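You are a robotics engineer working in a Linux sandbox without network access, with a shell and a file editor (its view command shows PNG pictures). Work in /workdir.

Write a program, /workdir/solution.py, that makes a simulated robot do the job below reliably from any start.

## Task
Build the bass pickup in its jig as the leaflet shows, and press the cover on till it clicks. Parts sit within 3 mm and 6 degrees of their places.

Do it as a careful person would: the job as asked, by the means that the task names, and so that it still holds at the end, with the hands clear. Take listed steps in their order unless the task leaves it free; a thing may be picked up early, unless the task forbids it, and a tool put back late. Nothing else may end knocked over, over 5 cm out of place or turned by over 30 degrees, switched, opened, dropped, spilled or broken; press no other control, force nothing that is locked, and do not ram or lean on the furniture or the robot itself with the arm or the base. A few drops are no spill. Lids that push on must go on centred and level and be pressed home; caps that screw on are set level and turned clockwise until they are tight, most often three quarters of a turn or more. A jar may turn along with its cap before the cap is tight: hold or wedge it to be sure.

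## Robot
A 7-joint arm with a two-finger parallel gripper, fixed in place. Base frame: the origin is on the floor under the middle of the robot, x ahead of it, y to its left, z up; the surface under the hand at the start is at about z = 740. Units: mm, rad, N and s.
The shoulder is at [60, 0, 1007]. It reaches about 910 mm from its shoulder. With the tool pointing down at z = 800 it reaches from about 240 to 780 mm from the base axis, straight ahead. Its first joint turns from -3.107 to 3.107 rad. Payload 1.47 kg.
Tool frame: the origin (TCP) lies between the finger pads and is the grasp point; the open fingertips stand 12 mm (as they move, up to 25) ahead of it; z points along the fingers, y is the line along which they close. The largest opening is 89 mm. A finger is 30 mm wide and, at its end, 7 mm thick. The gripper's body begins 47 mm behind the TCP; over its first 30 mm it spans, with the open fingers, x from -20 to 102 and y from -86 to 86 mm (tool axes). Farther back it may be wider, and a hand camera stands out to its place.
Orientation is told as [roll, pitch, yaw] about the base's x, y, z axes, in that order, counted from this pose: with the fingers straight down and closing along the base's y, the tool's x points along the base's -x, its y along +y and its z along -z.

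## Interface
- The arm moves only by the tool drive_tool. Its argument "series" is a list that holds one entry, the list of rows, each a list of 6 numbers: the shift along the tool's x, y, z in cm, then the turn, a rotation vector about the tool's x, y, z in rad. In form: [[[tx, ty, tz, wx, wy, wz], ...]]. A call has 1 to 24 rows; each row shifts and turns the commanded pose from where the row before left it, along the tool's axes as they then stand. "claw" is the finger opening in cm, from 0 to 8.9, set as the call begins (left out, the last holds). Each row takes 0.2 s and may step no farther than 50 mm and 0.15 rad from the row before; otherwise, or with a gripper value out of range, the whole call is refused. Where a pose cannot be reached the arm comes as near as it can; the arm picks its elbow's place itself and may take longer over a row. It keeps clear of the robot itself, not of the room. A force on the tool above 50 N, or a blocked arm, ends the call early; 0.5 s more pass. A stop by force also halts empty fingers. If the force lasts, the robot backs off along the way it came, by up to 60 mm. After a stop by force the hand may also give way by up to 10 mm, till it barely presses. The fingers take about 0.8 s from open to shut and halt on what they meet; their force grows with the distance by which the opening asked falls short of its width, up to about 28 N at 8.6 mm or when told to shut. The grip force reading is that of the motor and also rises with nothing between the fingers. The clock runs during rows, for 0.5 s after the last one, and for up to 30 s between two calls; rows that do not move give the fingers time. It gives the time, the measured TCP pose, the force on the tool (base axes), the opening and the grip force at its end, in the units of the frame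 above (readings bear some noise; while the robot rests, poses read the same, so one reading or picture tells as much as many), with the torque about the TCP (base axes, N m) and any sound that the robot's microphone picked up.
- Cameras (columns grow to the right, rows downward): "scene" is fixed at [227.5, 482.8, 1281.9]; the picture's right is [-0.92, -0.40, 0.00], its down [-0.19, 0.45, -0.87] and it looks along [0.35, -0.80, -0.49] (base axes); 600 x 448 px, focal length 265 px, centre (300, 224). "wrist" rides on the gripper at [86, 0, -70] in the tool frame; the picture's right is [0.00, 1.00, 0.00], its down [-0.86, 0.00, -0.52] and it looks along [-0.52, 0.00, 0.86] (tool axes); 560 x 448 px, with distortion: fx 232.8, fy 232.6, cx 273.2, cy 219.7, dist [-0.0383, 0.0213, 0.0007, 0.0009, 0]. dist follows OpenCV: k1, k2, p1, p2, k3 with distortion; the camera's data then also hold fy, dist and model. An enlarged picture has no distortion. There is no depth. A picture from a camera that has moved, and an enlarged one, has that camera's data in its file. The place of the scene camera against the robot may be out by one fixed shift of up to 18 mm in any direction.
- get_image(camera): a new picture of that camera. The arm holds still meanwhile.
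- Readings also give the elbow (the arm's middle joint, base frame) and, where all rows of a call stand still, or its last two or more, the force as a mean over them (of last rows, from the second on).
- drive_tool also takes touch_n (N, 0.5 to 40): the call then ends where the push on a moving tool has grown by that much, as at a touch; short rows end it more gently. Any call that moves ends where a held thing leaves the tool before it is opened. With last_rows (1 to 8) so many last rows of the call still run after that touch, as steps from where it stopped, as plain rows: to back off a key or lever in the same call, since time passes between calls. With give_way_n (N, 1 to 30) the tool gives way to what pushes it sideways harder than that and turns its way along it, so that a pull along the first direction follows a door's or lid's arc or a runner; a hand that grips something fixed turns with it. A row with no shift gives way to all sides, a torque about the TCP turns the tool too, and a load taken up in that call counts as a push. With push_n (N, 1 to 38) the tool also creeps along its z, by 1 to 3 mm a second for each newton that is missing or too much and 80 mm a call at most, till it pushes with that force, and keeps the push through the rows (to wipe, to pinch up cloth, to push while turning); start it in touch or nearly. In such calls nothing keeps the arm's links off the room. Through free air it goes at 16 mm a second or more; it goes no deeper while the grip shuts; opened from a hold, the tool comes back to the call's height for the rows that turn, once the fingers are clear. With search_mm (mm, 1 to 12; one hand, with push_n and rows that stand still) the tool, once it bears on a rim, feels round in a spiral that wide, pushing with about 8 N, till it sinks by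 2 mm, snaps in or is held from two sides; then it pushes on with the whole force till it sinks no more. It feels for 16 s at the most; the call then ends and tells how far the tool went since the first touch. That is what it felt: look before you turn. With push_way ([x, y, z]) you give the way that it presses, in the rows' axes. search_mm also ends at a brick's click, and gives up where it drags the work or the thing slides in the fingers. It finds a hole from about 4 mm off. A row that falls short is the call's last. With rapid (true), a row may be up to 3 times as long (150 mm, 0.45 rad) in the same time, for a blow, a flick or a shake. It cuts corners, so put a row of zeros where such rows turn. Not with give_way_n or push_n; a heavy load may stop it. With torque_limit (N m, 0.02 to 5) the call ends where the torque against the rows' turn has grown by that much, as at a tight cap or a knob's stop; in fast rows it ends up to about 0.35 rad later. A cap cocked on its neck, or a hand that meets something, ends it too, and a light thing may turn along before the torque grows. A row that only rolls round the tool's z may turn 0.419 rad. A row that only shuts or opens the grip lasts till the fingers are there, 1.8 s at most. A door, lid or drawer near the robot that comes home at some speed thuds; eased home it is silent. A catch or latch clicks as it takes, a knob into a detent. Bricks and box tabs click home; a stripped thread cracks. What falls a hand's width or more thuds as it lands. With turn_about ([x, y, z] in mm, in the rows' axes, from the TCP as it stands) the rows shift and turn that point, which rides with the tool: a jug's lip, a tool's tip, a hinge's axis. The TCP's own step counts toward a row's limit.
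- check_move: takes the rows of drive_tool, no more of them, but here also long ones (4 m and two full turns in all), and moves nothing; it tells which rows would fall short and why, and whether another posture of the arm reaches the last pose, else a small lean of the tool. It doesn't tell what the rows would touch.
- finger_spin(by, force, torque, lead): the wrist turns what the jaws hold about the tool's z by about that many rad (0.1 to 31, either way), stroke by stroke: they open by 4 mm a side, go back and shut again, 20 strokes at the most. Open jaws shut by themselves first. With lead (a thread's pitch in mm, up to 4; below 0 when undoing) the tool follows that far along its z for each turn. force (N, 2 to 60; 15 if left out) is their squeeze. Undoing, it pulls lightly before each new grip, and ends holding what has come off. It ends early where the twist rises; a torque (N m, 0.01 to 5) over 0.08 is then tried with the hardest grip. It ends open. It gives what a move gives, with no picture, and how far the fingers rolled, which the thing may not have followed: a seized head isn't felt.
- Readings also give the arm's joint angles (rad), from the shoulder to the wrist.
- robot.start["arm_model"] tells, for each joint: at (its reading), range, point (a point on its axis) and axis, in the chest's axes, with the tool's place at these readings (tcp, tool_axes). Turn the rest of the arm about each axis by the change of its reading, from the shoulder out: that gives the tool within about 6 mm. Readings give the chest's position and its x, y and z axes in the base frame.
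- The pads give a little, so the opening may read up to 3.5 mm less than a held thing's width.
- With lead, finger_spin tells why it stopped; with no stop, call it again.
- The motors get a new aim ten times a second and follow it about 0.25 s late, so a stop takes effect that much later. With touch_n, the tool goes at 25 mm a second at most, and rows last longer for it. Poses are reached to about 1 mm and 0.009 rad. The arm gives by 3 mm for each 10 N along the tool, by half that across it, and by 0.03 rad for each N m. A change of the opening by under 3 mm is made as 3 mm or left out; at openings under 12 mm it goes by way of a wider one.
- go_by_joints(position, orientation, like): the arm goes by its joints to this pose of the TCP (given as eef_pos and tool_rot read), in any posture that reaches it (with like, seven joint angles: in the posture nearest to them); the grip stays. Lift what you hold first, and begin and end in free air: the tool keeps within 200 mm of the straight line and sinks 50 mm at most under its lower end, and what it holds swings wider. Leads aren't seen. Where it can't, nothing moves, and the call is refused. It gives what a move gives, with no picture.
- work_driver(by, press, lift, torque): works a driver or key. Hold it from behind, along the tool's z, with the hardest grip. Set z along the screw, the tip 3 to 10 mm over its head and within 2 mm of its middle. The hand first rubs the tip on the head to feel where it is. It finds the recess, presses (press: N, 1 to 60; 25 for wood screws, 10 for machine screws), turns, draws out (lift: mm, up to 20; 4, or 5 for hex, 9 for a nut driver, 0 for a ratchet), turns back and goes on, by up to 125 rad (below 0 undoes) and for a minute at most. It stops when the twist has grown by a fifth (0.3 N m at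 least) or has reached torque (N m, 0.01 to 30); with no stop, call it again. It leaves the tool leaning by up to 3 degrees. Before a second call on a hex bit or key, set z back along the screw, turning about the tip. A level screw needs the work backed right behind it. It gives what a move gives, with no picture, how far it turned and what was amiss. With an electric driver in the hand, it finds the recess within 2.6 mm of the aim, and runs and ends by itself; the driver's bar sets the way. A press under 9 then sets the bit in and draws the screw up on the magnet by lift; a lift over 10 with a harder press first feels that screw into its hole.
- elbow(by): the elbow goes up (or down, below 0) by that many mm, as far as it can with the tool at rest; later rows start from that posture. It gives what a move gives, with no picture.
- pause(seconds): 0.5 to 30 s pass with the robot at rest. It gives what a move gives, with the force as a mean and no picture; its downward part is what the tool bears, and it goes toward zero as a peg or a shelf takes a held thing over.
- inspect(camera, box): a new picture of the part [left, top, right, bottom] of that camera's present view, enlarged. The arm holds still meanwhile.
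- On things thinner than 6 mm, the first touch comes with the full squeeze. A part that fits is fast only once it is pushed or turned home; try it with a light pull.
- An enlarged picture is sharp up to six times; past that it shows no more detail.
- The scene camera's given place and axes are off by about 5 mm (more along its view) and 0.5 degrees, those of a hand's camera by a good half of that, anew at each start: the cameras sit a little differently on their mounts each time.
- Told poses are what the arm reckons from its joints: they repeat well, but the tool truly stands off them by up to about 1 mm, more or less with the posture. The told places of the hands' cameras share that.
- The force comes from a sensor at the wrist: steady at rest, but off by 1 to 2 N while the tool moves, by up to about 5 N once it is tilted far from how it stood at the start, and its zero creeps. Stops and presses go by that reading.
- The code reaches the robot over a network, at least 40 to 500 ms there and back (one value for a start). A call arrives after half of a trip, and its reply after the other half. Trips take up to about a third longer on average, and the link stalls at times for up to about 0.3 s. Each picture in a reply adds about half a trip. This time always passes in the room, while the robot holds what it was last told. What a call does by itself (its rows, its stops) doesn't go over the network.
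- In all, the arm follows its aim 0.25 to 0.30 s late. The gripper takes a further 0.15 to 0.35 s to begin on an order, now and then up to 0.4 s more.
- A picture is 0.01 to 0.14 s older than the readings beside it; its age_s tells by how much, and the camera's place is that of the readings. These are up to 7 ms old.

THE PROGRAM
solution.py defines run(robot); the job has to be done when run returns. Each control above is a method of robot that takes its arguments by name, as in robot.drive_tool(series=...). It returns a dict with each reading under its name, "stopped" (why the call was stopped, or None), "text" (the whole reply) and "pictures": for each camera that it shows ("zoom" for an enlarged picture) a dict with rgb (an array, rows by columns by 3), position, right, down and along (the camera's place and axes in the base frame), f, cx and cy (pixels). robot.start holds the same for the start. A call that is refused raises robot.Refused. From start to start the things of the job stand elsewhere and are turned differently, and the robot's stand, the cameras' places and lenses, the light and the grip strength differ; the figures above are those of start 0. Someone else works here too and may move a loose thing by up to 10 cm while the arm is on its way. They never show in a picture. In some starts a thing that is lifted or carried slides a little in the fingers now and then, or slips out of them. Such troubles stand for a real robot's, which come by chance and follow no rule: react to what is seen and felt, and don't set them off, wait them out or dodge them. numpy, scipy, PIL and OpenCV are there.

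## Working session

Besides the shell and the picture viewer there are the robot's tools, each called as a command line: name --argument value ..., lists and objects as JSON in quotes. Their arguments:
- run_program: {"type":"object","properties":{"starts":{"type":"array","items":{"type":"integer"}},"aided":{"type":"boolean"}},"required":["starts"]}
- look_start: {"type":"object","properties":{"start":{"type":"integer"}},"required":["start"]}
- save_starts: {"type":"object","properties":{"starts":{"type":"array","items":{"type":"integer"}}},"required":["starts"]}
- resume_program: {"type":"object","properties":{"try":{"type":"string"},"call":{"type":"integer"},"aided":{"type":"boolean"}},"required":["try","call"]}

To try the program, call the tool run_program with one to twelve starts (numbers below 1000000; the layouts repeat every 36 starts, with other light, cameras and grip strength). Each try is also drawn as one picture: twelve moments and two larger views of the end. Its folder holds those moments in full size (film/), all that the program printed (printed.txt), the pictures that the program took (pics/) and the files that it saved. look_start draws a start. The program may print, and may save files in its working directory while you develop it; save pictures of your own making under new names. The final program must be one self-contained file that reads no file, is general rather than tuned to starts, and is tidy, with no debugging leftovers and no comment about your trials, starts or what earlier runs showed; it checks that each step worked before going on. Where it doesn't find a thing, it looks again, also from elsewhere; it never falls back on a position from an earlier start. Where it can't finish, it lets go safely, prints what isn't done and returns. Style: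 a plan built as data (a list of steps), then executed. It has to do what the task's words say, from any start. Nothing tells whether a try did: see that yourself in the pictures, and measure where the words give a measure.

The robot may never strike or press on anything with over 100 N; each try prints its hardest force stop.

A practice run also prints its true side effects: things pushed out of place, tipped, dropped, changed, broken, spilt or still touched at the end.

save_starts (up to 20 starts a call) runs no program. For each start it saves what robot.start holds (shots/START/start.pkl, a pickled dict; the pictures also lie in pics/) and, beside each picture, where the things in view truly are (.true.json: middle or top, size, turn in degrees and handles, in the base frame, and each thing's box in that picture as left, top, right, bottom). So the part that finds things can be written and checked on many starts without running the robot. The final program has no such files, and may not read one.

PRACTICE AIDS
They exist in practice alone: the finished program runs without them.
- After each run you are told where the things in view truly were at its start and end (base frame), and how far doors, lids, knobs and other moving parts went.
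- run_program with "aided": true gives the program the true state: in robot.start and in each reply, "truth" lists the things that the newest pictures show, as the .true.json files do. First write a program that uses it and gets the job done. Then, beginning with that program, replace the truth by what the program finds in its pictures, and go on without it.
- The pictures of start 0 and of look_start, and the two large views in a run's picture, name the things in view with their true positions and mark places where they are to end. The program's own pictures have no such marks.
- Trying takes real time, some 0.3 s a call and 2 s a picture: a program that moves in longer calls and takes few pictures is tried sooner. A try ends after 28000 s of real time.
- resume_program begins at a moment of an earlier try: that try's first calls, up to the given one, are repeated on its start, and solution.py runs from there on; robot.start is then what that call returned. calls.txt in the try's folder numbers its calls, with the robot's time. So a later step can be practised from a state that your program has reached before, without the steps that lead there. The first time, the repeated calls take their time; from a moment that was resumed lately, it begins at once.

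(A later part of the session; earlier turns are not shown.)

View /workdir/tmp/a.png

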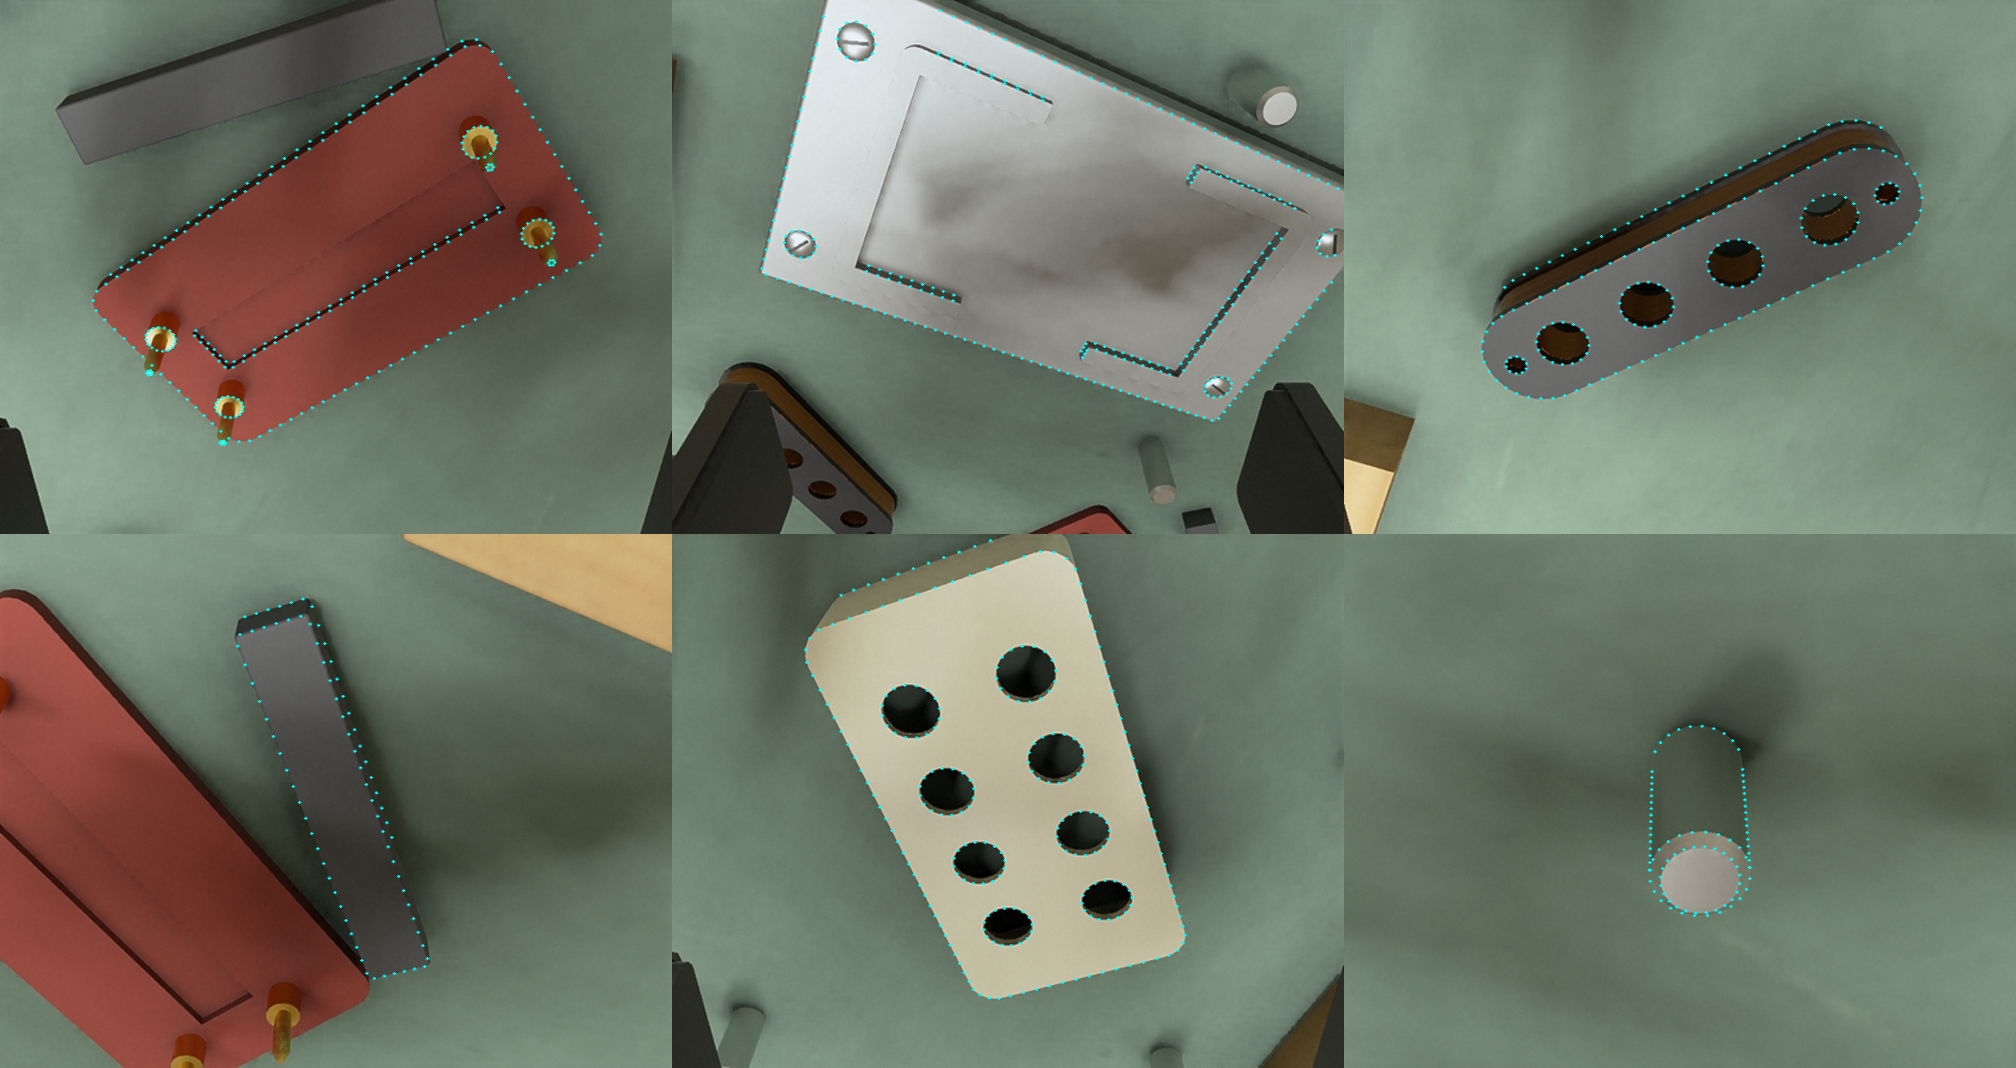

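```bash
cd /workdir && ls -la . src dev && cat src/10_frames.py src/20_shapes.py
```

```text
.:
total 88
drwxr-xr-x  9 agent agent 4096 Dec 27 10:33 .
drwxr-xr-x 22 root  root  4096 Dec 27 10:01 ..
-rw-r--r--  1 agent agent 1780 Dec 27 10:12 base.py
drwxr-xr-x  2 agent agent 4096 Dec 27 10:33 dev
-rw-r--r--  1 agent agent 4964 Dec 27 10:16 geo.py
-rw-r--r--  1 agent agent 1712 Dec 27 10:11 layouts.py
-rw-r--r--  1 agent agent  963 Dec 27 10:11 mont.py
drwxr-xr-x  2 agent agent 4096 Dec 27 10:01 pics
drwxr-xr-x 11 agent agent 4096 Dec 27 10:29 runs
drwxr-xr-x 38 agent agent 4096 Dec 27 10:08 shots
-rw-r--r--  1 agent agent 5543 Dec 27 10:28 solution.py
drwxr-xr-x  2 agent agent 4096 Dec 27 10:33 src
drwxr-xr-x  3 agent agent 4096 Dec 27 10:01 start0
-rw-r--r--  1 agent agent  451 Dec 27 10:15 t1.py
-rw-r--r--  1 agent agent 2900 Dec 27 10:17 t2.py
-rw-r--r--  1 agent agent  962 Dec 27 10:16 t3.py
-rw-r--r--  1 agent agent 1666 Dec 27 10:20 t4.py
-rw-r--r--  1 agent agent 2231 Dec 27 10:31 t5.py
-rw-r--r--  1 agent agent  941 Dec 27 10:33 t6.py
drwxr-xr-x  2 agent agent 4096 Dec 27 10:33 tmp

dev:
total 20
drwxr-xr-x 2 agent agent 4096 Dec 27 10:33 .
drwxr-xr-x 9 agent agent 4096 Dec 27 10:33 ..
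-rw-r--r-- 1 agent agent 1818 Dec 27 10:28 hand0.py
-rw-r--r-- 1 agent agent 1198 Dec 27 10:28 survey0.py
-rw-r--r-- 1 agent agent 1177 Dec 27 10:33 tools.py

src:
total 32
drwxr-xr-x 2 agent agent  4096 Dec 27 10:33 .
drwxr-xr-x 9 agent agent  4096 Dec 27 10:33 ..
-rw-r--r-- 1 agent agent  2527 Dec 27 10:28 10_frames.py
-rw-r--r-- 1 agent agent  8177 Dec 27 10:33 20_shapes.py
-rw-r--r-- 1 agent agent 10936 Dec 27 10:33 30_vision.py
"""Builds the bass pickup in its jig, step by step as the leaflet shows.

Lengths are in mm, angles in rad, forces in N. A pose is a 4 x 4 matrix.
Every thing has its origin in the middle of its underside, with x along its length.
"""
import itertools
from dataclasses import dataclass, field

import cv2
import numpy as np
from scipy import ndimage
from scipy.spatial.transform import Rotation

UP = np.array([0.0, 0.0, 1.0])
FINGERS_DOWN = np.diag([-1.0, 1.0, -1.0, 1.0])
SHOULDER = np.array([60.0, 0.0, 1007.0])
BENCH = 740.0


class Trouble(Exception):
    """Something did not go as planned; the step may be tried again."""


# ---------------------------------------------------------------- poses

def frame(place=(0, 0, 0), turn=(0, 0, 0)):
    pose = np.eye(4)
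    pose[:3, :3] = cv2.Rodrigues(np.array(turn, float))[0]
    pose[:3, 3] = place
    return pose


def inverse(pose):
    return np.linalg.inv(pose)


def apply(pose, points):
    return np.asarray(points, float) @ pose[:3, :3].T + pose[:3, 3]


def turn_of(pose):
    return Rotation.from_matrix(pose[:3, :3]).as_rotvec()


def shifted(pose, by):
    return frame(by) @ pose


def unit(vectors):
    return vectors / np.maximum(np.linalg.norm(vectors, axis=-1, keepdims=True), 1e-9)


def turn_between(a, b):
    """The shortest rotation vector that takes direction a to direction b."""
    axis = np.cross(a, b)
    return unit(axis) * np.arctan2(np.linalg.norm(axis), np.dot(a, b))


def heading(pose):
    return np.arctan2(pose[1, 0], pose[0, 0])


def tilt(pose):
    """How far the pose's z axis is from upright, either end up."""
    return np.arccos(min(1.0, abs(pose[2, 2])))


def tool_pose(place, yaw, lean=(0, 0, 0)):
    return frame(place, lean) @ frame(turn=yaw * UP) @ FINGERS_DOWN


def yaw_and_lean(tool):
    lean = turn_between(-UP, tool[:3, 2])
    return heading(frame(turn=-lean) @ tool @ FINGERS_DOWN), lean


def bearing(place):
    return np.arctan2(place[1] - SHOULDER[1], place[0] - SHOULDER[0])


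def twist(tool):
    """The tool's yaw against the arm's bearing. The last joint cannot pass twist 0."""
    return (yaw_and_lean(tool)[0] - bearing(tool[:3, 3])) % (2 * np.pi)


def in_reach(tool):
    """Whether the arm takes this pose with some room to spare in stretch and twist."""
    to_flange = apply(tool, (0, 0, -247)) - SHOULDER
    along = to_flange @ tool[:3, 2]
    across = np.sqrt(to_flange @ to_flange - along ** 2)
    return 200 < np.hypot(across - 76, along) < 638 and abs(twist(tool) - np.pi) < np.pi - 0.4


# ---------------------------------------------------------------- shapes

PITCH = 19.0                                # between the poles of one row
ROW = 11.75                                 # from the pickup's middle to either row
PIN = 39.5                                  # from the pickup's middle to the pins
HOLES = PITCH * np.array([-1.5, -0.5, 0.5, 1.5])
PLATE_TOP, RECESS_FLOOR, COLLAR_TOP, PIN_TOP = 4.0, 2.0, 10.0, 21.5
JIG_FLOOR, FENCE_TOP = 16.0, 19.0


@dataclass(eq=False)
class Shape:
    size: tuple                 # length, width and height of the body
    colour: str
    edges: np.ndarray           # rows of: point, tangent, the normals of the two faces that meet
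    face: list                  # x, y of points on top that show the colour
    extras: list = field(default_factory=list)      # boxes (low, high) that stand out of the body
    round: bool = False

    def __post_init__(self):
        length, width, height = self.size
        self.middle = np.array([0, 0, height / 2])
        self.face = np.array([(x, y, height) for x, y in self.face], float)
        self.boxes = [((-length / 2, -width / 2, 0), (length / 2, width / 2, height)), *self.extras]
        self.skin = np.vstack([box_skin(*box) for box in self.boxes])
        if self.round:
            radius = np.hypot(*self.skin[:, :2].T)
            self.skin[:, :2] *= np.minimum(1, width / 2 / np.maximum(radius, 1e-6))[:, None]


def box_skin(low, high, spacing=2.5):
    """Points all over the surface of a box."""
    ticks = [np.linspace(a, b, int((b - a) / spacing) + 2) for a, b in zip(low, high)]
    points = np.stack(np.meshgrid(*ticks), -1).reshape(-1, 3)
    return points[(np.isclose(points, low) | np.isclose(points, high)).any(1)]


def straight(a, b, normal):
    """A piece of a plane contour, as rows of x, y and the outward normal."""
    count = max(3, int(np.linalg.norm(np.subtract(b, a)) / 3))
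    share = (np.arange(count)[:, None] + 0.5) / count
    return np.hstack([np.multiply(a, 1 - share) + np.multiply(b, share), np.tile(normal, (count, 1))])


def arc(x, y, radius, count, start=0.0, span=2 * np.pi):
    angles = start + span * (np.arange(count) + 0.5) / count
    normals = np.column_stack([np.cos(angles), np.sin(angles)])
    return np.hstack([(x, y) + radius * normals, normals])


def four_fold(*quarter):
    """A contour's first quarter with its three mirror images."""
    return np.vstack([np.vstack(quarter) * (sx, sy, sx, sy) for sx in (1, -1) for sy in (1, -1)])


def oblong(a, b, corner=0.0):
    pieces = [straight((0, b), (a - corner, b), (0, 1))]
    if corner < b:
        pieces.append(straight((a, 0), (a, b - corner), (1, 0)))
    if corner:
        pieces.append(arc(a - corner, b - corner, corner, int(corner * 0.7), span=np.pi / 2))
    return four_fold(*pieces)


def rim(contour, z, face=1.0, slope=0.0):
    """A contour as an edge at height z, between its wall and a face that looks up (1), down (-1)
    or is not to be told from the ground behind it (0). A slope makes that face a chamfer."""
    x, y, nx, ny = contour.T
    zero = np.zeros_like(x)
    other = unit(np.column_stack([slope * nx, slope * ny, zero + face]))
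    return np.column_stack([x, y, zero + z, -ny, nx, zero, nx, ny, zero, other])


def prism(contour, top, bottom=0.0):
    return np.vstack([rim(contour, top), rim(contour, bottom, -1)])


def step(contour, *heights):
    """The edges of a low wall, which show only where the wall faces the camera."""
    return np.vstack([rim(contour, z, 0) for z in heights])


def pole_edges(radius, length, chamfer):
    flank = [(0, side * radius, z, 0, 0, 1, 1, 0, 0, 1, 0, 0)
             for side in (1, -1) for z in np.linspace(2, length - 2, 16)]
    end, shoulder = arc(0, 0, radius - chamfer, 24), arc(0, 0, radius, 24)
    ends = np.vstack([rim(end, length), rim(end, 0, -1)])
    ends[:, 6:9] = 0
    return np.vstack([flank, ends, rim(shoulder, length - chamfer, 1, 1), rim(shoulder, chamfer, -1, 1)])


def grid(xs, ys):
    return list(itertools.product(xs, ys))


INWARD = (1, 1, -1, -1)
SHAPES = {
    "jig": Shape(
        (149, 83, JIG_FLOOR), "grey",
        np.vstack([
            rim(oblong(74.3, 41.3), JIG_FLOOR - 0.2),
            rim(four_fold(arc(66.2, 28, 4.2, 12)), JIG_FLOOR + 0.2),
            step(four_fold(straight((50.5, 0), (50.5, 26), (-1, 0)), straight((56, 0), (56, 27), (1, 0)),
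                           straight((21, 27.5), (49, 27.5), (0, -1)), straight((21, 33), (50, 33), (0, 1)),
                           straight((20, 28), (20, 32.5), (-1, 0))), JIG_FLOOR, FENCE_TOP)]),
        grid((-68, -40, -15, 15, 40, 68), (-37, -15, 15, 37)),
        [((20, -33, JIG_FLOOR), (56, 33, FENCE_TOP)), ((-56, -33, JIG_FLOOR), (-20, 33, FENCE_TOP))]),
    "plate": Shape(
        (100, 54, PLATE_TOP), "red",
        np.vstack([
            prism(oblong(50, 27, 5.2), PLATE_TOP),
            step(oblong(36.5, 6.5) * INWARD, PLATE_TOP, RECESS_FLOOR),
            rim(four_fold(arc(PIN, ROW, 3.2, 16)), COLLAR_TOP),
            rim(four_fold(arc(PIN, ROW, 0.6, 6)), PIN_TOP)]),
        grid((-40, -20, 0, 20, 40), (-21, 21)),
        [((x - 2, y - 2, PLATE_TOP), (x + 2, y + 2, PIN_TOP)) for x, y in grid((-PIN, PIN), (-ROW, ROW))]),
    "magnet": Shape((72, 12, 8), "grey", prism(oblong(35.9, 5.9), 7.9), grid(range(-32, 33, 8), (-2, 2))),
    "coil": Shape(
        (90.5, 22.5, 13), "grey",
        np.vstack([prism(oblong(45.25, 11.25, 11.25), 13),
                   *(rim(arc(x, 0, 5.15, 16), 13) for x in HOLES),
                   *(rim(arc(x, 0, 2.1, 10), 13) for x in (-PIN, PIN))]),
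        grid((-36, -19, 0, 19, 36), (-6, 6))),
    "cover": Shape(
        (98.5, 52.5, 22), "grey",
        np.vstack([prism(oblong(49.25, 26.25, 6.25), 22),
                   *(rim(arc(x, y, 5.6, 16), 22) for x, y in grid(HOLES, (-ROW, ROW)))]),
        grid((-42, -19, 0, 19, 42), (-21, 0, 21))),
    "pole": Shape((9.5, 9.5, 22.7), "grey", pole_edges(4.75, 22.7, 1.0), grid((-1.5, 1.5), (-1.5, 1.5)), round=True),
    "stand": Shape((152, 84, 17), "wood", prism(oblong(75.7, 41.7), 16.8), grid(range(-70, 71, 35), (-36, 0, 36))),
    "rest": Shape((80, 28, 10), "wood", prism(oblong(39.7, 13.7), 9.8), grid(range(-35, 36, 14), (-9, 9))),
}


@dataclass(eq=False)
class Thing:
    kind: str
    pose: np.ndarray
    placed: bool = False

    @property
    def shape(self):
        return SHAPES[self.kind]

    @property
    def centre(self):
        return apply(self.pose, self.shape.middle)

    def skin(self):
        return apply(self.pose, self.shape.skin)

    def boxes(self):
        return [(self.pose, *box) for box in self.shape.boxes]


def box_distance(points, boxes):
    """From each point to the nearest of the boxes (pose, low, high); below 0 inside."""
    nearest = np.full(len(points), np.inf)
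    for pose, low, high in boxes:
        local = (points - pose[:3, 3]) @ pose[:3, :3]
        beyond = np.maximum(low - local, local - high)
        distance = np.linalg.norm(np.maximum(beyond, 0), axis=1) + np.minimum(beyond.max(1), 0)
        nearest = np.minimum(nearest, distance)
    return nearest


def fingertip(opening):
    """How far the fingertips stand ahead of the TCP. The fingers swing on 55 mm links."""
    return np.sqrt(55.0 ** 2 - (opening / 2 - 9.0) ** 2) - 29.9


def finger_boxes(tool, opening, shut=None):
    """Both fingers, with all the room that they sweep between the two openings."""
    shut = opening if shut is None else shut
    tip, inner, outer = max(fingertip(opening), fingertip(shut)), shut / 2, opening / 2
    boxes = []
    for mirror in (tool, tool @ frame(turn=np.pi * UP)):
        boxes += [(mirror, (-15, inner, -60), (15, outer + 7, tip)),
                  (mirror, (-9, inner + 2, -60), (9, outer + 14, tip - 17)),
                  (mirror, (-18, inner + 2, -60), (18, outer + 27, tip - 45))]
    return boxes


def body_boxes(tool):
    """The gripper's body, its camera and the wrist."""
    return [(tool, (-22, -72, -80), (22, 72, -45)),
            (tool, (-40, -60, -160), (40, 60, -75)),
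            (tool, (20, -25, -110), (106, 25, -56)),
            (tool, (-55, -55, -300), (55, 55, -150))]
```

```bash
cd /workdir && cat src/30_vision.py dev/tools.py dev/hand0.py dev/survey0.py
```

```text
# ---------------------------------------------------------------- pictures

DIRECTIONS = 12
ON_BENCH = (20, 20, 0.3, 0.002, 0.002, 0.3)     # how far a fit may shift and turn a thing
ANYHOW = (10, 10, 10, 0.2, 0.2, 0.2)


def camera_pose(picture):
    axes = np.column_stack([picture["right"], picture["down"], picture["along"]])
    return frame(picture["position"], Rotation.from_matrix(axes).as_rotvec())


@dataclass
class Camera:
    """What is known of the hand camera."""
    mount: np.ndarray                   # its pose in the tool frame
    bench_tint: np.ndarray = None       # the bench's colour as it sees it


class View:
    """An enlarged picture of the hand camera, with the pose of the tool that took it."""

    def __init__(self, picture, tool, opening, camera):
        self.rgb, self.tool, self.camera = picture["rgb"], tool, camera
        self.focus, self.axis = picture["f"], np.array([picture["cx"], picture["cy"]])
        self.limit = np.array(self.rgb.shape[1::-1]) - 1
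        self.fingers = finger_boxes(tool, opening)
        self.smooth = cv2.GaussianBlur(self.rgb.astype(np.float32), (0, 0), 0.8)
        grain = np.median(np.linalg.norm(self.smooth[2:] - self.smooth[:-2], axis=2)) / 2
        self.faint = max(1.0, 2.5 * grain)      # grey levels per pixel that still count as an edge
        self.maps = {}

    @property
    def pose(self):
        return self.tool @ self.camera.mount

    @property
    def eye(self):
        return self.pose[:3, 3]

    def project(self, points):
        pose = self.pose
        local = (points - pose[:3, 3]) @ pose[:3, :3]
        return self.axis + self.focus * local[..., :2] / np.maximum(local[..., 2:], 1.0)

    def rays(self, pixels):
        local = np.concatenate([(pixels - self.axis) / self.focus, np.ones_like(pixels[..., :1])], -1)
        return unit(local @ self.pose[:3, :3].T)

    def at_height(self, pixels, z):
        rays = self.rays(pixels)
        return self.eye + rays * (z - self.eye[2]) / rays[..., 2:]

    def inside(self, pixels, margin=0):
        return ((pixels >= margin) & (pixels <= self.limit - margin)).all(-1)

    def sample(self, image, pixels, *layer):
        u, v = np.moveaxis(np.clip(np.rint(pixels), 0, self.limit).astype(int), -1, 0)
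        return image[(*layer, v, u)]

    def scale(self, place):
        """Pixels per mm at that place."""
        return self.focus / np.linalg.norm(place - self.eye)

    def hidden(self, points, boxes):
        """Which points lie behind one of the boxes."""
        hidden = np.zeros(points.shape[:-1], bool)
        for pose, low, high in boxes:
            eye = (self.eye - pose[:3, 3]) @ pose[:3, :3]
            way = (points - self.eye) @ pose[:3, :3] + 1e-9
            a, b = (low - eye) / way, (high - eye) / way
            enter, leave = np.minimum(a, b).max(-1), np.maximum(a, b).min(-1)
            hidden |= (enter < leave) & (leave > 0) & (enter < 0.992)
        return hidden

    def tint(self):
        """Log red and log blue over green, which shade hardly changes."""
        log = np.log(cv2.GaussianBlur(self.smooth, (0, 0), 1.0) + 8)
        return log[..., ::2] - log[..., 1:2]

    def mask(self, colour):
        if colour not in self.maps:
            red, blue = np.moveaxis(self.tint() - self.camera.bench_tint, -1, 0)
            wood = (red > 0.16) & (blue < -0.13) & (red < 0.3 - 0.8 * blue)
            plate = (red > 0.45) & ~wood
            grey = (red + 0.6 * blue > 0.085) & ~wood & ~plate
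            self.maps.update(wood=wood, red=plate, grey=grey, bench=~(wood | plate | grey))
        return self.maps[colour]

    def edge_map(self, reach):
        """For each direction, how plain an edge across it lies within reach pixels."""
        if reach not in self.maps:
            gx, gy = (cv2.Sobel(self.smooth, -1, *order, scale=1 / 8) for order in ((1, 0), (0, 1)))
            xx, xy, yy = (cv2.GaussianBlur((a * b).sum(2), (0, 0), 0.8) for a, b in ((gx, gx), (gx, gy), (gy, gy)))
            strength = np.sqrt(np.hypot(xx - yy, 2 * xy))
            plain = np.clip((strength - 0.5 * self.faint) / (strength + 1.5 * self.faint), 0, 1)
            plain *= (strength / np.maximum(cv2.dilate(strength, np.ones((3, 3))), 1e-6)) ** 2
            doubled = np.arctan2(2 * xy, xx - yy)
            disc = cv2.getStructuringElement(cv2.MORPH_ELLIPSE, (2 * reach + 1,) * 2)
            layers = []
            for angle in np.arange(DIRECTIONS) * 2 * np.pi / DIRECTIONS:
                layer = cv2.dilate(plain * np.maximum(np.cos(doubled - angle), 0) ** 3, disc)
                layers.append(np.uint8(255 * cv2.GaussianBlur(layer, (0, 0), 0.3 + reach / 2)))
            self.maps[reach] = np.array(layers)
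        return self.maps[reach]

    def outline(self, shape, poses, thin=1):
        """The shape's edge points at these poses: places, pixels, normals in the picture, and which face the camera."""
        edges, axes, origins = shape.edges[::thin], poses[:, :3, :3], poses[:, None, :3, 3]
        if shape.round:
            side = unit(np.cross(axes[..., 2], self.eye - origins[:, 0]))
            axes = np.stack([np.cross(side, axes[..., 2]), side, axes[..., 2]], -1)
        points, tangents, wall, face = (edges[:, i:i + 3] @ axes.transpose(0, 2, 1) for i in (0, 3, 6, 9))
        points = points + origins
        pixels = self.project(points)
        along = unit(self.project(points + 0.1 * tangents) - pixels)
        to_eye = unit(self.eye - points)
        facing = np.maximum((wall * to_eye).sum(-1), (face * to_eye).sum(-1)) > 0.12
        return points, pixels, along[..., ::-1] * (-1, 1), facing & self.inside(pixels, 4)

    def nearest_edges(self, pixels, normals, spread):
        """For each pixel, the way along its normal to the likeliest edge, and how plain that is."""
        steps = np.arange(-int(2.5 * spread) - 2, int(2.5 * spread) + 2.1, 0.5)
        across = pixels[:, None] + steps[:, None] * normals[:, None]
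        along = normals[:, None, ::-1] * (-1, 1)
        colours = sum(cv2.remap(self.smooth, np.float32(across + k * along), None, cv2.INTER_LINEAR,
                                borderMode=cv2.BORDER_REPLICATE) for k in (-1.5, 0, 1.5)) / 3
        slope = np.linalg.norm(colours[:, 4:] - colours[:, :-4], axis=2) / 2
        before, here, after = slope[:, :-2], slope[:, 1:-1], slope[:, 2:]
        plain = np.clip((here - 0.5 * self.faint) / (here + 1.5 * self.faint), 0, 1) * (here >= before) * (here > after)
        rows, best = np.arange(len(pixels)), (plain * np.exp(-0.5 * (steps[3:-3] / spread) ** 2)).argmax(1)
        before, here, after = before[rows, best], here[rows, best], after[rows, best]
        between = np.clip(0.25 * (before - after) / np.minimum(before - 2 * here + after, -1e-6), -0.5, 0.5)
        return steps[3:-3][best] + between, plain[rows, best]


def rate(shape, poses, views, tolerance, boxes=()):
    """For many poses at once, how much of the shape's outline has an edge within the tolerance (mm)."""
    found, sought = np.zeros(len(poses)), np.zeros(len(poses))
    thin = max(1, len(shape.edges) // 70)
    for view, first in itertools.product(views, range(0, len(poses), 4000)):
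        part = slice(first, first + 4000)
        points, pixels, normals, shown = view.outline(shape, poses[part], thin)
        if shown.any():
            shown &= ~view.hidden(points, boxes)
            edges = view.edge_map(max(1, round(tolerance * view.scale(poses[0, :3, 3]))))
            direction = np.rint(np.arctan2(normals[..., 1], normals[..., 0]) / np.pi * DIRECTIONS).astype(int)
            found[part] += (view.sample(edges, pixels, direction % DIRECTIONS) * shown).sum(1) / 255
            sought[part] += shown.sum(1)
    return found / np.maximum(sought, max(1, 0.6 * sought.max()))


def fit(shape, pose, views, slack, search=1.5, boxes=(), axes=None):
    """Draws the shape onto the edges within about search mm. The slack tells how far it is likely to
    shift along and turn about the axes. Gives the pose and the share of the outline that was found."""
    axes = np.eye(3) if axes is None else axes[:3, :3]
    stiffness = np.diag(1 / np.square(slack))
    start, centre, change, share = pose, apply(pose, shape.middle), np.zeros(6), 0.0
    for spread in search * 0.65 ** np.arange(9):
        system, pull, found, sought = stiffness.copy(), -stiffness @ change, 0.0, 0
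        for view in views:
            points, pixels, normals, shown = (a[0] for a in view.outline(shape, pose[None]))
            shown &= ~view.hidden(points, [*view.fingers, *boxes])
            if shown.sum() < 5:
                continue
            points, pixels, normals = points[shown], pixels[shown], normals[shown]
            width = max(1.2, spread * view.scale(centre))
            ways, plain = view.nearest_edges(pixels, normals, width)
            weights = plain / (1 + (1.5 * ways / width) ** 2) ** 2
            by_shift = np.column_stack([((view.project(points + 0.01 * a) - pixels) * normals).sum(1) * 100 for a in axes.T])
            slopes = np.hstack([by_shift, np.cross((points - apply(pose, shape.middle)) @ axes, by_shift)])
            system += slopes.T @ (slopes * weights[:, None]) / width
            pull += slopes.T @ (ways * weights) / width
            found += (np.minimum(2 * plain, 1) * np.exp(-0.5 * (ways / max(1.0, 0.2 * view.scale(centre))) ** 2)).sum()
            sought += len(points)
        change += np.linalg.solve(system, pull)
        pose = frame(centre + axes @ change[:3], axes @ change[3:]) @ frame(-centre) @ start
        share = found / max(sought, 0.25 * len(shape.edges))
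    return pose, share


def variations(pose, about, **ranges):
    """The pose, shifted along (x, y, z) and turned about (rx, ry, rz) the axes of another in every combination."""
    steps = np.array(list(itertools.product(*(ranges.get(k, [0.0]) for k in ("x", "y", "z", "rx", "ry", "rz")))))
    moves = np.tile(np.eye(4), (len(steps), 1, 1))
    moves[:, :3, 3], moves[:, :3, :3] = steps[:, :3], Rotation.from_rotvec(steps[:, 3:]).as_matrix()
    return about @ moves @ inverse(about) @ pose


def span(limit, spacing):
    return spacing * np.arange(-round(limit / spacing), round(limit / spacing) + 1)


def best_fit(shape, poses, views, slack, tolerance, boxes=(), axes=None, tries=3):
    """Rates the poses, fits the best few that differ, and gives the best of those fits."""
    rating = rate(shape, poses, views, tolerance, boxes)
    ends = np.array([[-shape.size[0] / 2, 0, 0, 1], [shape.size[0] / 2, 0, 0, 1], [0, 0, shape.size[2], 1]])
    marks = (poses @ (ends * (not shape.round, 1, 1, 1)).T).reshape(len(poses), -1)
    fits = []
    for _ in range(min(tries, len(poses))):
        best = rating.argmax()
        fits.append(fit(shape, poses[best], views, slack, tolerance, boxes, axes))
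        rating[np.abs(marks - marks[best]).max(1) < 2 * tolerance] = -1
    return max(fits, key=lambda f: f[1])
import sys,glob,pickle
sys.path.insert(0,'/workdir')
import numpy as np, cv2
np.set_printoptions(precision=2,suppress=True,linewidth=170)
_src=''.join(open(f).read() for f in sorted(glob.glob('/workdir/src/*.py')))
open('/workdir/tmp/lib.py','w').write(_src)
sys.path.insert(0,'/workdir/tmp')
from lib import *
def overlay(view,things,k=1.5,boxes=()):
    im=cv2.resize(view.rgb,None,fx=k,fy=k,interpolation=cv2.INTER_CUBIC)[:,:,::-1].copy()
    for t in things:
        P,u,n,sh=(a[0] for a in view.outline(t.shape,t.pose[None]))
        sh&=~view.hidden(P,[*view.fingers,*boxes])
        for p in u[sh]: cv2.circle(im,tuple(int(x) for x in((p+.5)*k-.5)*8),7,(255,255,0),-1,cv2.LINE_AA,3)
    return im
def sheet(ims,cols=3,out='/workdir/tmp/a.png'):
    h=max(i.shape[0] for i in ims);w=max(i.shape[1] for i in ims);M=np.zeros((h*((len(ims)+cols-1)//cols),w*cols,3),np.uint8)
    for k,i in enumerate(ims): M[k//cols*h:k//cols*h+i.shape[0],k%cols*w:k%cols*w+i.shape[1]]=i
    cv2.imwrite(out,M)
def label(im,s): cv2.putText(im,s,(4,16),0,.5,(0,255,255),1,cv2.LINE_AA);return im
def show(T): return f"{T[:3,3]} yaw {np.degrees(heading(T)):.1f} tilt {np.degrees(tilt(T)):.1f}"
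class Hand:
    def __init__(self, robot):
        self.robot = robot
        self.read(robot.start)
    def read(self, reply):
        self.reply = reply
        self.pose = frame(reply["eef_pos"], Rotation.from_euler("xyz", reply["tool_rot"]).as_rotvec()) @ FINGERS_DOWN
    def line(self, goal, step=40.0):
        start = self.pose
        (yaw0, lean0), (_, lean1) = yaw_and_lean(start), yaw_and_lean(goal)
        wound = np.pi - self.reply["joint angles"][6]
        twist0 = wound + (twist(start) - wound + np.pi) % (2 * np.pi) - np.pi
        yaw0 = twist0 + bearing(start[:3, 3]); yaw1 = twist(goal) + bearing(goal[:3, 3])
        way = goal[:3, 3] - start[:3, 3]
        n = int(max(np.linalg.norm(way) / step, (abs(yaw1 - yaw0) + np.linalg.norm(lean1 - lean0)) / 0.14)) + 1
        return [tool_pose(start[:3, 3] + s * way, yaw0 + s * (yaw1 - yaw0), lean0 + s * (lean1 - lean0)) for s in np.arange(1, n + 1) / n]
    def go(self, goal, still=1, step=40., **options):
        poses=[self.pose]+self.line(goal,step)
        rows = [[*(s[:3, 3] / 10), *turn_of(s)] for s in (inverse(a) @ b for a, b in zip(poses, poses[1:]))] + [[0.0] * 6] * still
        for i in range(0, len(rows), 24):
            self.read(self.robot.drive_tool(series=[rows[i:i + 24]], **options))
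            if self.reply["stopped"]: print(self.reply['stopped']); break
        e=inverse(goal)@self.pose
        if np.linalg.norm(e[:3,3])>2.5 or np.linalg.norm(turn_of(e))>.02: print('off',goal[:3,3].round(),e[:3,3].round(1),turn_of(e).round(3))
import pickle
LOG=[]
def snap(robot,tag,box):
    o=robot.inspect(camera='wrist',box=[int(b) for b in box]); c=dict(o['pictures']['zoom'])
    c['rgb']=cv2.imencode('.png',c['rgb'])[1]
    LOG.append((tag,c,o.get('truth')))
    return o
def dump(): pickle.dump(LOG,open('log.pkl','wb'))
def run(robot):
    h=Hand(robot); LOG.append(('start',{k:v for k,v in robot.start.items() if k!='pictures'},{k:v for k,v in robot.start['pictures']['wrist'].items() if k!='rgb'}))
    A=[(430,-330,1),(430,-90,1),(430,150,1),(430,390,1)]
    stops=[(420,-340,1),(420,-100,1),(420,140,1),(400,350,1),(620,300,1),(670,100,1),(670,-100,1),(620,-310,1)]
    stops2=[(620,-290,3),(670,-90,3),(670,110,3),(620,320,3),(420,340,3),(420,120,3),(420,-100,3),(420,-320,3)]
    T={}
    for x,y,k in stops+stops2:
        h.go(tool_pose((x,y,1000),k*np.pi/2))
        side=(40 if x>500 else 0)*(-1 if k==1 else 1)
        o=snap(robot,'survey',[133+side,0,413+side,224])
        for t in o['truth']: T[(t['name'],tuple(t['centre']))]=t
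    for t in T.values():
        if t['tilt'] and ('pole piece'==t['name'][6:] or 'plate' in t['name']):
            for k in (3,2,1):
                P=np.array(t['centre'])
                g=tool_pose(P+[0,0,80],k*np.pi/2)
                if not in_reach(g) or (k==2 and P[0]>690): continue
                h.go(shifted(g,(0,0,40)));h.go(g)
                w=100 if 'pole' in t['name'] else 220
                snap(robot,t,[273-w/2,215-w*.4,273+w/2,215+w*.4])
    dump()
```

```bash
cd /workdir && cat layouts.py mont.py t6.py && python3 -c "
import json;print(json.dumps(json.load(open('shots/0/pics/000_scene.true.json')))[:3000])"; ls shots/0 shots/0/pics
```

```text
import json,pickle,numpy as np,cv2
def things(i):
    out=[]
    for cam in ('scene','wrist'):
        for t in json.load(open(f'shots/{i}/pics/000_{cam}.true.json'))['things']:
            if not any(t['name']==o['name'] and t['centre']==o['centre'] for o in out): out.append(t)
    return out
if __name__=='__main__':
  M=np.zeros((6*300,6*330,3),np.uint8)
  col={'pickup base plate':(0,0,255),'ceramic bar magnet':(160,160,160),'wound bass coil':(0,120,255),'steel pole piece':(255,255,255),'bass pickup cover':(180,255,255),'plate rest':(60,160,200),'pole piece stand':(60,160,200)}
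  for i in range(36):
    T=things(i); s=pickle.load(open(f'shots/{i}/start.pkl','rb'))
    im=np.full((300,330,3),(40,60,40),np.uint8)
    f=lambda P:(int(165-(P[1]+50)*0.36),int(295-(P[0]-200)*0.42))
    for t in T:
        a=np.radians(t['yaw']);R=np.array([[np.cos(a),-np.sin(a)],[np.sin(a),np.cos(a)]])
        pts=np.array([f(np.array(t['centre'][:2])+R@(np.array(t['size'][:2])*k/2)) for k in ([1,1],[1,-1],[-1,-1],[-1,1])])
        cv2.polylines(im,[pts],True,col.get(t['name'],(255,0,255)),1)
    cv2.putText(im,str(i),(3,15),0,0.5,(255,255,0))
    M[(i//6)*300:(i//6)*300+298,(i%6)*330:(i%6)*330+328]=im[:298,:328]
    P=np.array([t['centre'] for t in T if t['name'] in list(col)[:5]])
    print(i,'n poles',sum(t['name']=='steel pole piece' for t in T),'x',P[:,0].min(),P[:,0].max(),'y',P[:,1].min(),P[:,1].max(),'rmax',np.hypot(P[:,0],P[:,1]).max().round(),[(t['name'][:18],t['tilt'],t['centre'][2]) for t in T if t['tilt']],[t['centre'][:2] for t in T if t['name']=='plate rest'],[t['centre'][:2] for t in T if t['name']=='pole piece stand'],s['eef_pos'],s['joint angles'][6])
  cv2.imwrite('tmp/layouts.png',M)
import sys,glob
from PIL import Image, ImageDraw
def mont(files,out,cols=3,rot=False,scale=1.0):
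    ims=[Image.open(f).convert('RGB') for f in files]
    if rot: ims=[i.rotate(180) for i in ims]
    w=int(max(i.size[0] for i in ims)*scale);h=int(max(i.size[1] for i in ims)*scale)
    rows=(len(ims)+cols-1)//cols
    M=Image.new('RGB',(w*cols,h*rows))
    for i,im in enumerate(ims):
        if scale!=1: im=im.resize((int(im.size[0]*scale),int(im.size[1]*scale)),Image.LANCZOS)
        ImageDraw.Draw(im).text((3,3),'/'.join(files[i].split('/')[-3::2]),fill=(255,255,0))
        M.paste(im,((i%cols)*w,(i//cols)*h))
    M.save(out)
if __name__=='__main__':
    import argparse
    p=argparse.ArgumentParser();p.add_argument('files',nargs='+');p.add_argument('-o',default='tmp/m.png');p.add_argument('-c',type=int,default=3);p.add_argument('-r',action='store_true');p.add_argument('-s',type=float,default=1.0)
    a=p.parse_args();mont(a.files,a.o,a.c,a.r,a.s)
from dev.tools import *
import time
s=pickle.load(open('shots/0/start.pkl','rb'))
tool0=frame(s["eef_pos"], Rotation.from_euler("xyz", s["tool_rot"]).as_rotvec()) @ FINGERS_DOWN
told=inverse(tool0)@camera_pose(s['pictures']['wrist'])
cam=Camera(told@frame([-1.3,-.1,1.4],[.006,.0022,.001]))
L=pickle.load(open('runs/005_start0/log.pkl','rb'))
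P0=dict(plate=(388,-198,-122),coil=(425,-56,-128),cover=(658,7,132),magnet=(421,-231,-140),pole=(405,85,0),jig=(546,-101,90))
ims=[]
for i,(n,o) in enumerate(L):
    c=o['pictures']['zoom'];v=View(c,camera_pose(c)@inverse(told),89,cam)
    T=frame((*P0[n][:2],740),np.radians(P0[n][2])*UP)
    t0=time.time()
    T,sh=best_fit(SHAPES[n],variations(T,frame(T[:3,3]),x=span(5,1),y=span(5,1),rz=span(.06,.03)),[v],ANYHOW if n not in('pole',) else ON_BENCH,1.0)
    print(n,show(T),round(sh,2),round(v.faint,2),round(time.time()-t0,2))
    if i%4==1: ims.append(overlay(v,[Thing(n,T)],1.2))
sheet(ims)
{"time_s": 0.0, "things": [{"name": "pickup base plate", "centre": [388.0, -198.0, 751.0], "size": [100.0, 54.0, 22.0], "yaw": -122.0, "tilt": 0, "foot_top_z": [740.0, 761.0], "box": [322, 252, 355, 273]}, {"name": "ceramic bar magnet", "centre": [421.0, -231.0, 744.0], "size": [72.0, 12.0, 8.0], "yaw": -140.0, "tilt": 0, "foot_top_z": [740.0, 748.0], "box": [321, 251, 342, 258]}, {"name": "wound bass coil", "centre": [425.0, -56.0, 746.0], "size": [90.0, 22.0, 13.0], "yaw": -128.0, "tilt": 0, "foot_top_z": [740.0, 753.0], "box": [298, 279, 327, 295]}, {"name": "wound bass coil", "centre": [598.0, -316.0, 746.0], "size": [90.0, 22.0, 13.0], "yaw": 61.0, "tilt": 0, "foot_top_z": [740.0, 753.0], "box": [284, 226, 304, 237]}, {"name": "steel pole piece", "centre": [697.0, 112.0, 751.0], "size": [10.0, 10.0, 23.0], "yaw": 9.0, "tilt": 0, "foot_top_z": [740.0, 763.0], "box": [193, 294, 199, 302]}, {"name": "steel pole piece", "centre": [405.0, 85.0, 751.0], "size": [10.0, 10.0, 23.0], "yaw": 141.0, "tilt": 0, "foot_top_z": [740.0, 763.0], "box": [298, 321, 302, 330]}, {"name": "steel pole piece", "centre": [657.0, 216.0, 751.0], "size": [10.0, 10.0, 23.0], "yaw": 141.0, "tilt": 0, "foot_top_z":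 [740.0, 763.0], "box": [175, 329, 181, 338]}, {"name": "steel pole piece", "centre": [390.0, 194.0, 751.0], "size": [10.0, 10.0, 23.0], "yaw": -43.0, "tilt": 0, "foot_top_z": [740.0, 763.0], "box": [283, 363, 288, 373]}, {"name": "steel pole piece", "centre": [578.0, 81.0, 751.0], "size": [10.0, 10.0, 23.0], "yaw": -173.0, "tilt": 0, "foot_top_z": [740.0, 763.0]}, {"name": "steel pole piece", "centre": [712.0, -160.0, 751.0], "size": [10.0, 10.0, 23.0], "yaw": 8.0, "tilt": 0, "foot_top_z": [740.0, 763.0]}, {"name": "steel pole piece", "centre": [474.0, -172.0, 751.0], "size": [10.0, 10.0, 23.0], "yaw": 83.0, "tilt": 0, "foot_top_z": [740.0, 763.0]}, {"name": "bass pickup cover", "centre": [658.0, 7.0, 751.0], "size": [98.0, 52.0, 22.0], "yaw": 132.0, "tilt": 0, "foot_top_z": [740.0, 762.0], "box": [221, 264, 243, 293]}, {"name": "plate rest", "centre": [482.0, -260.0, 745.0], "size": [80.0, 28.0, 10.0], "yaw": -90.0, "tilt": 0, "foot_top_z": [740.0, 750.0], "box": [310, 238, 325, 254]}]}
shots/0:
pics
start.pkl

shots/0/pics:
000_scene.json
000_scene.png
000_scene.true.json
000_wrist.json
000_wrist.png
000_wrist.true.json
```

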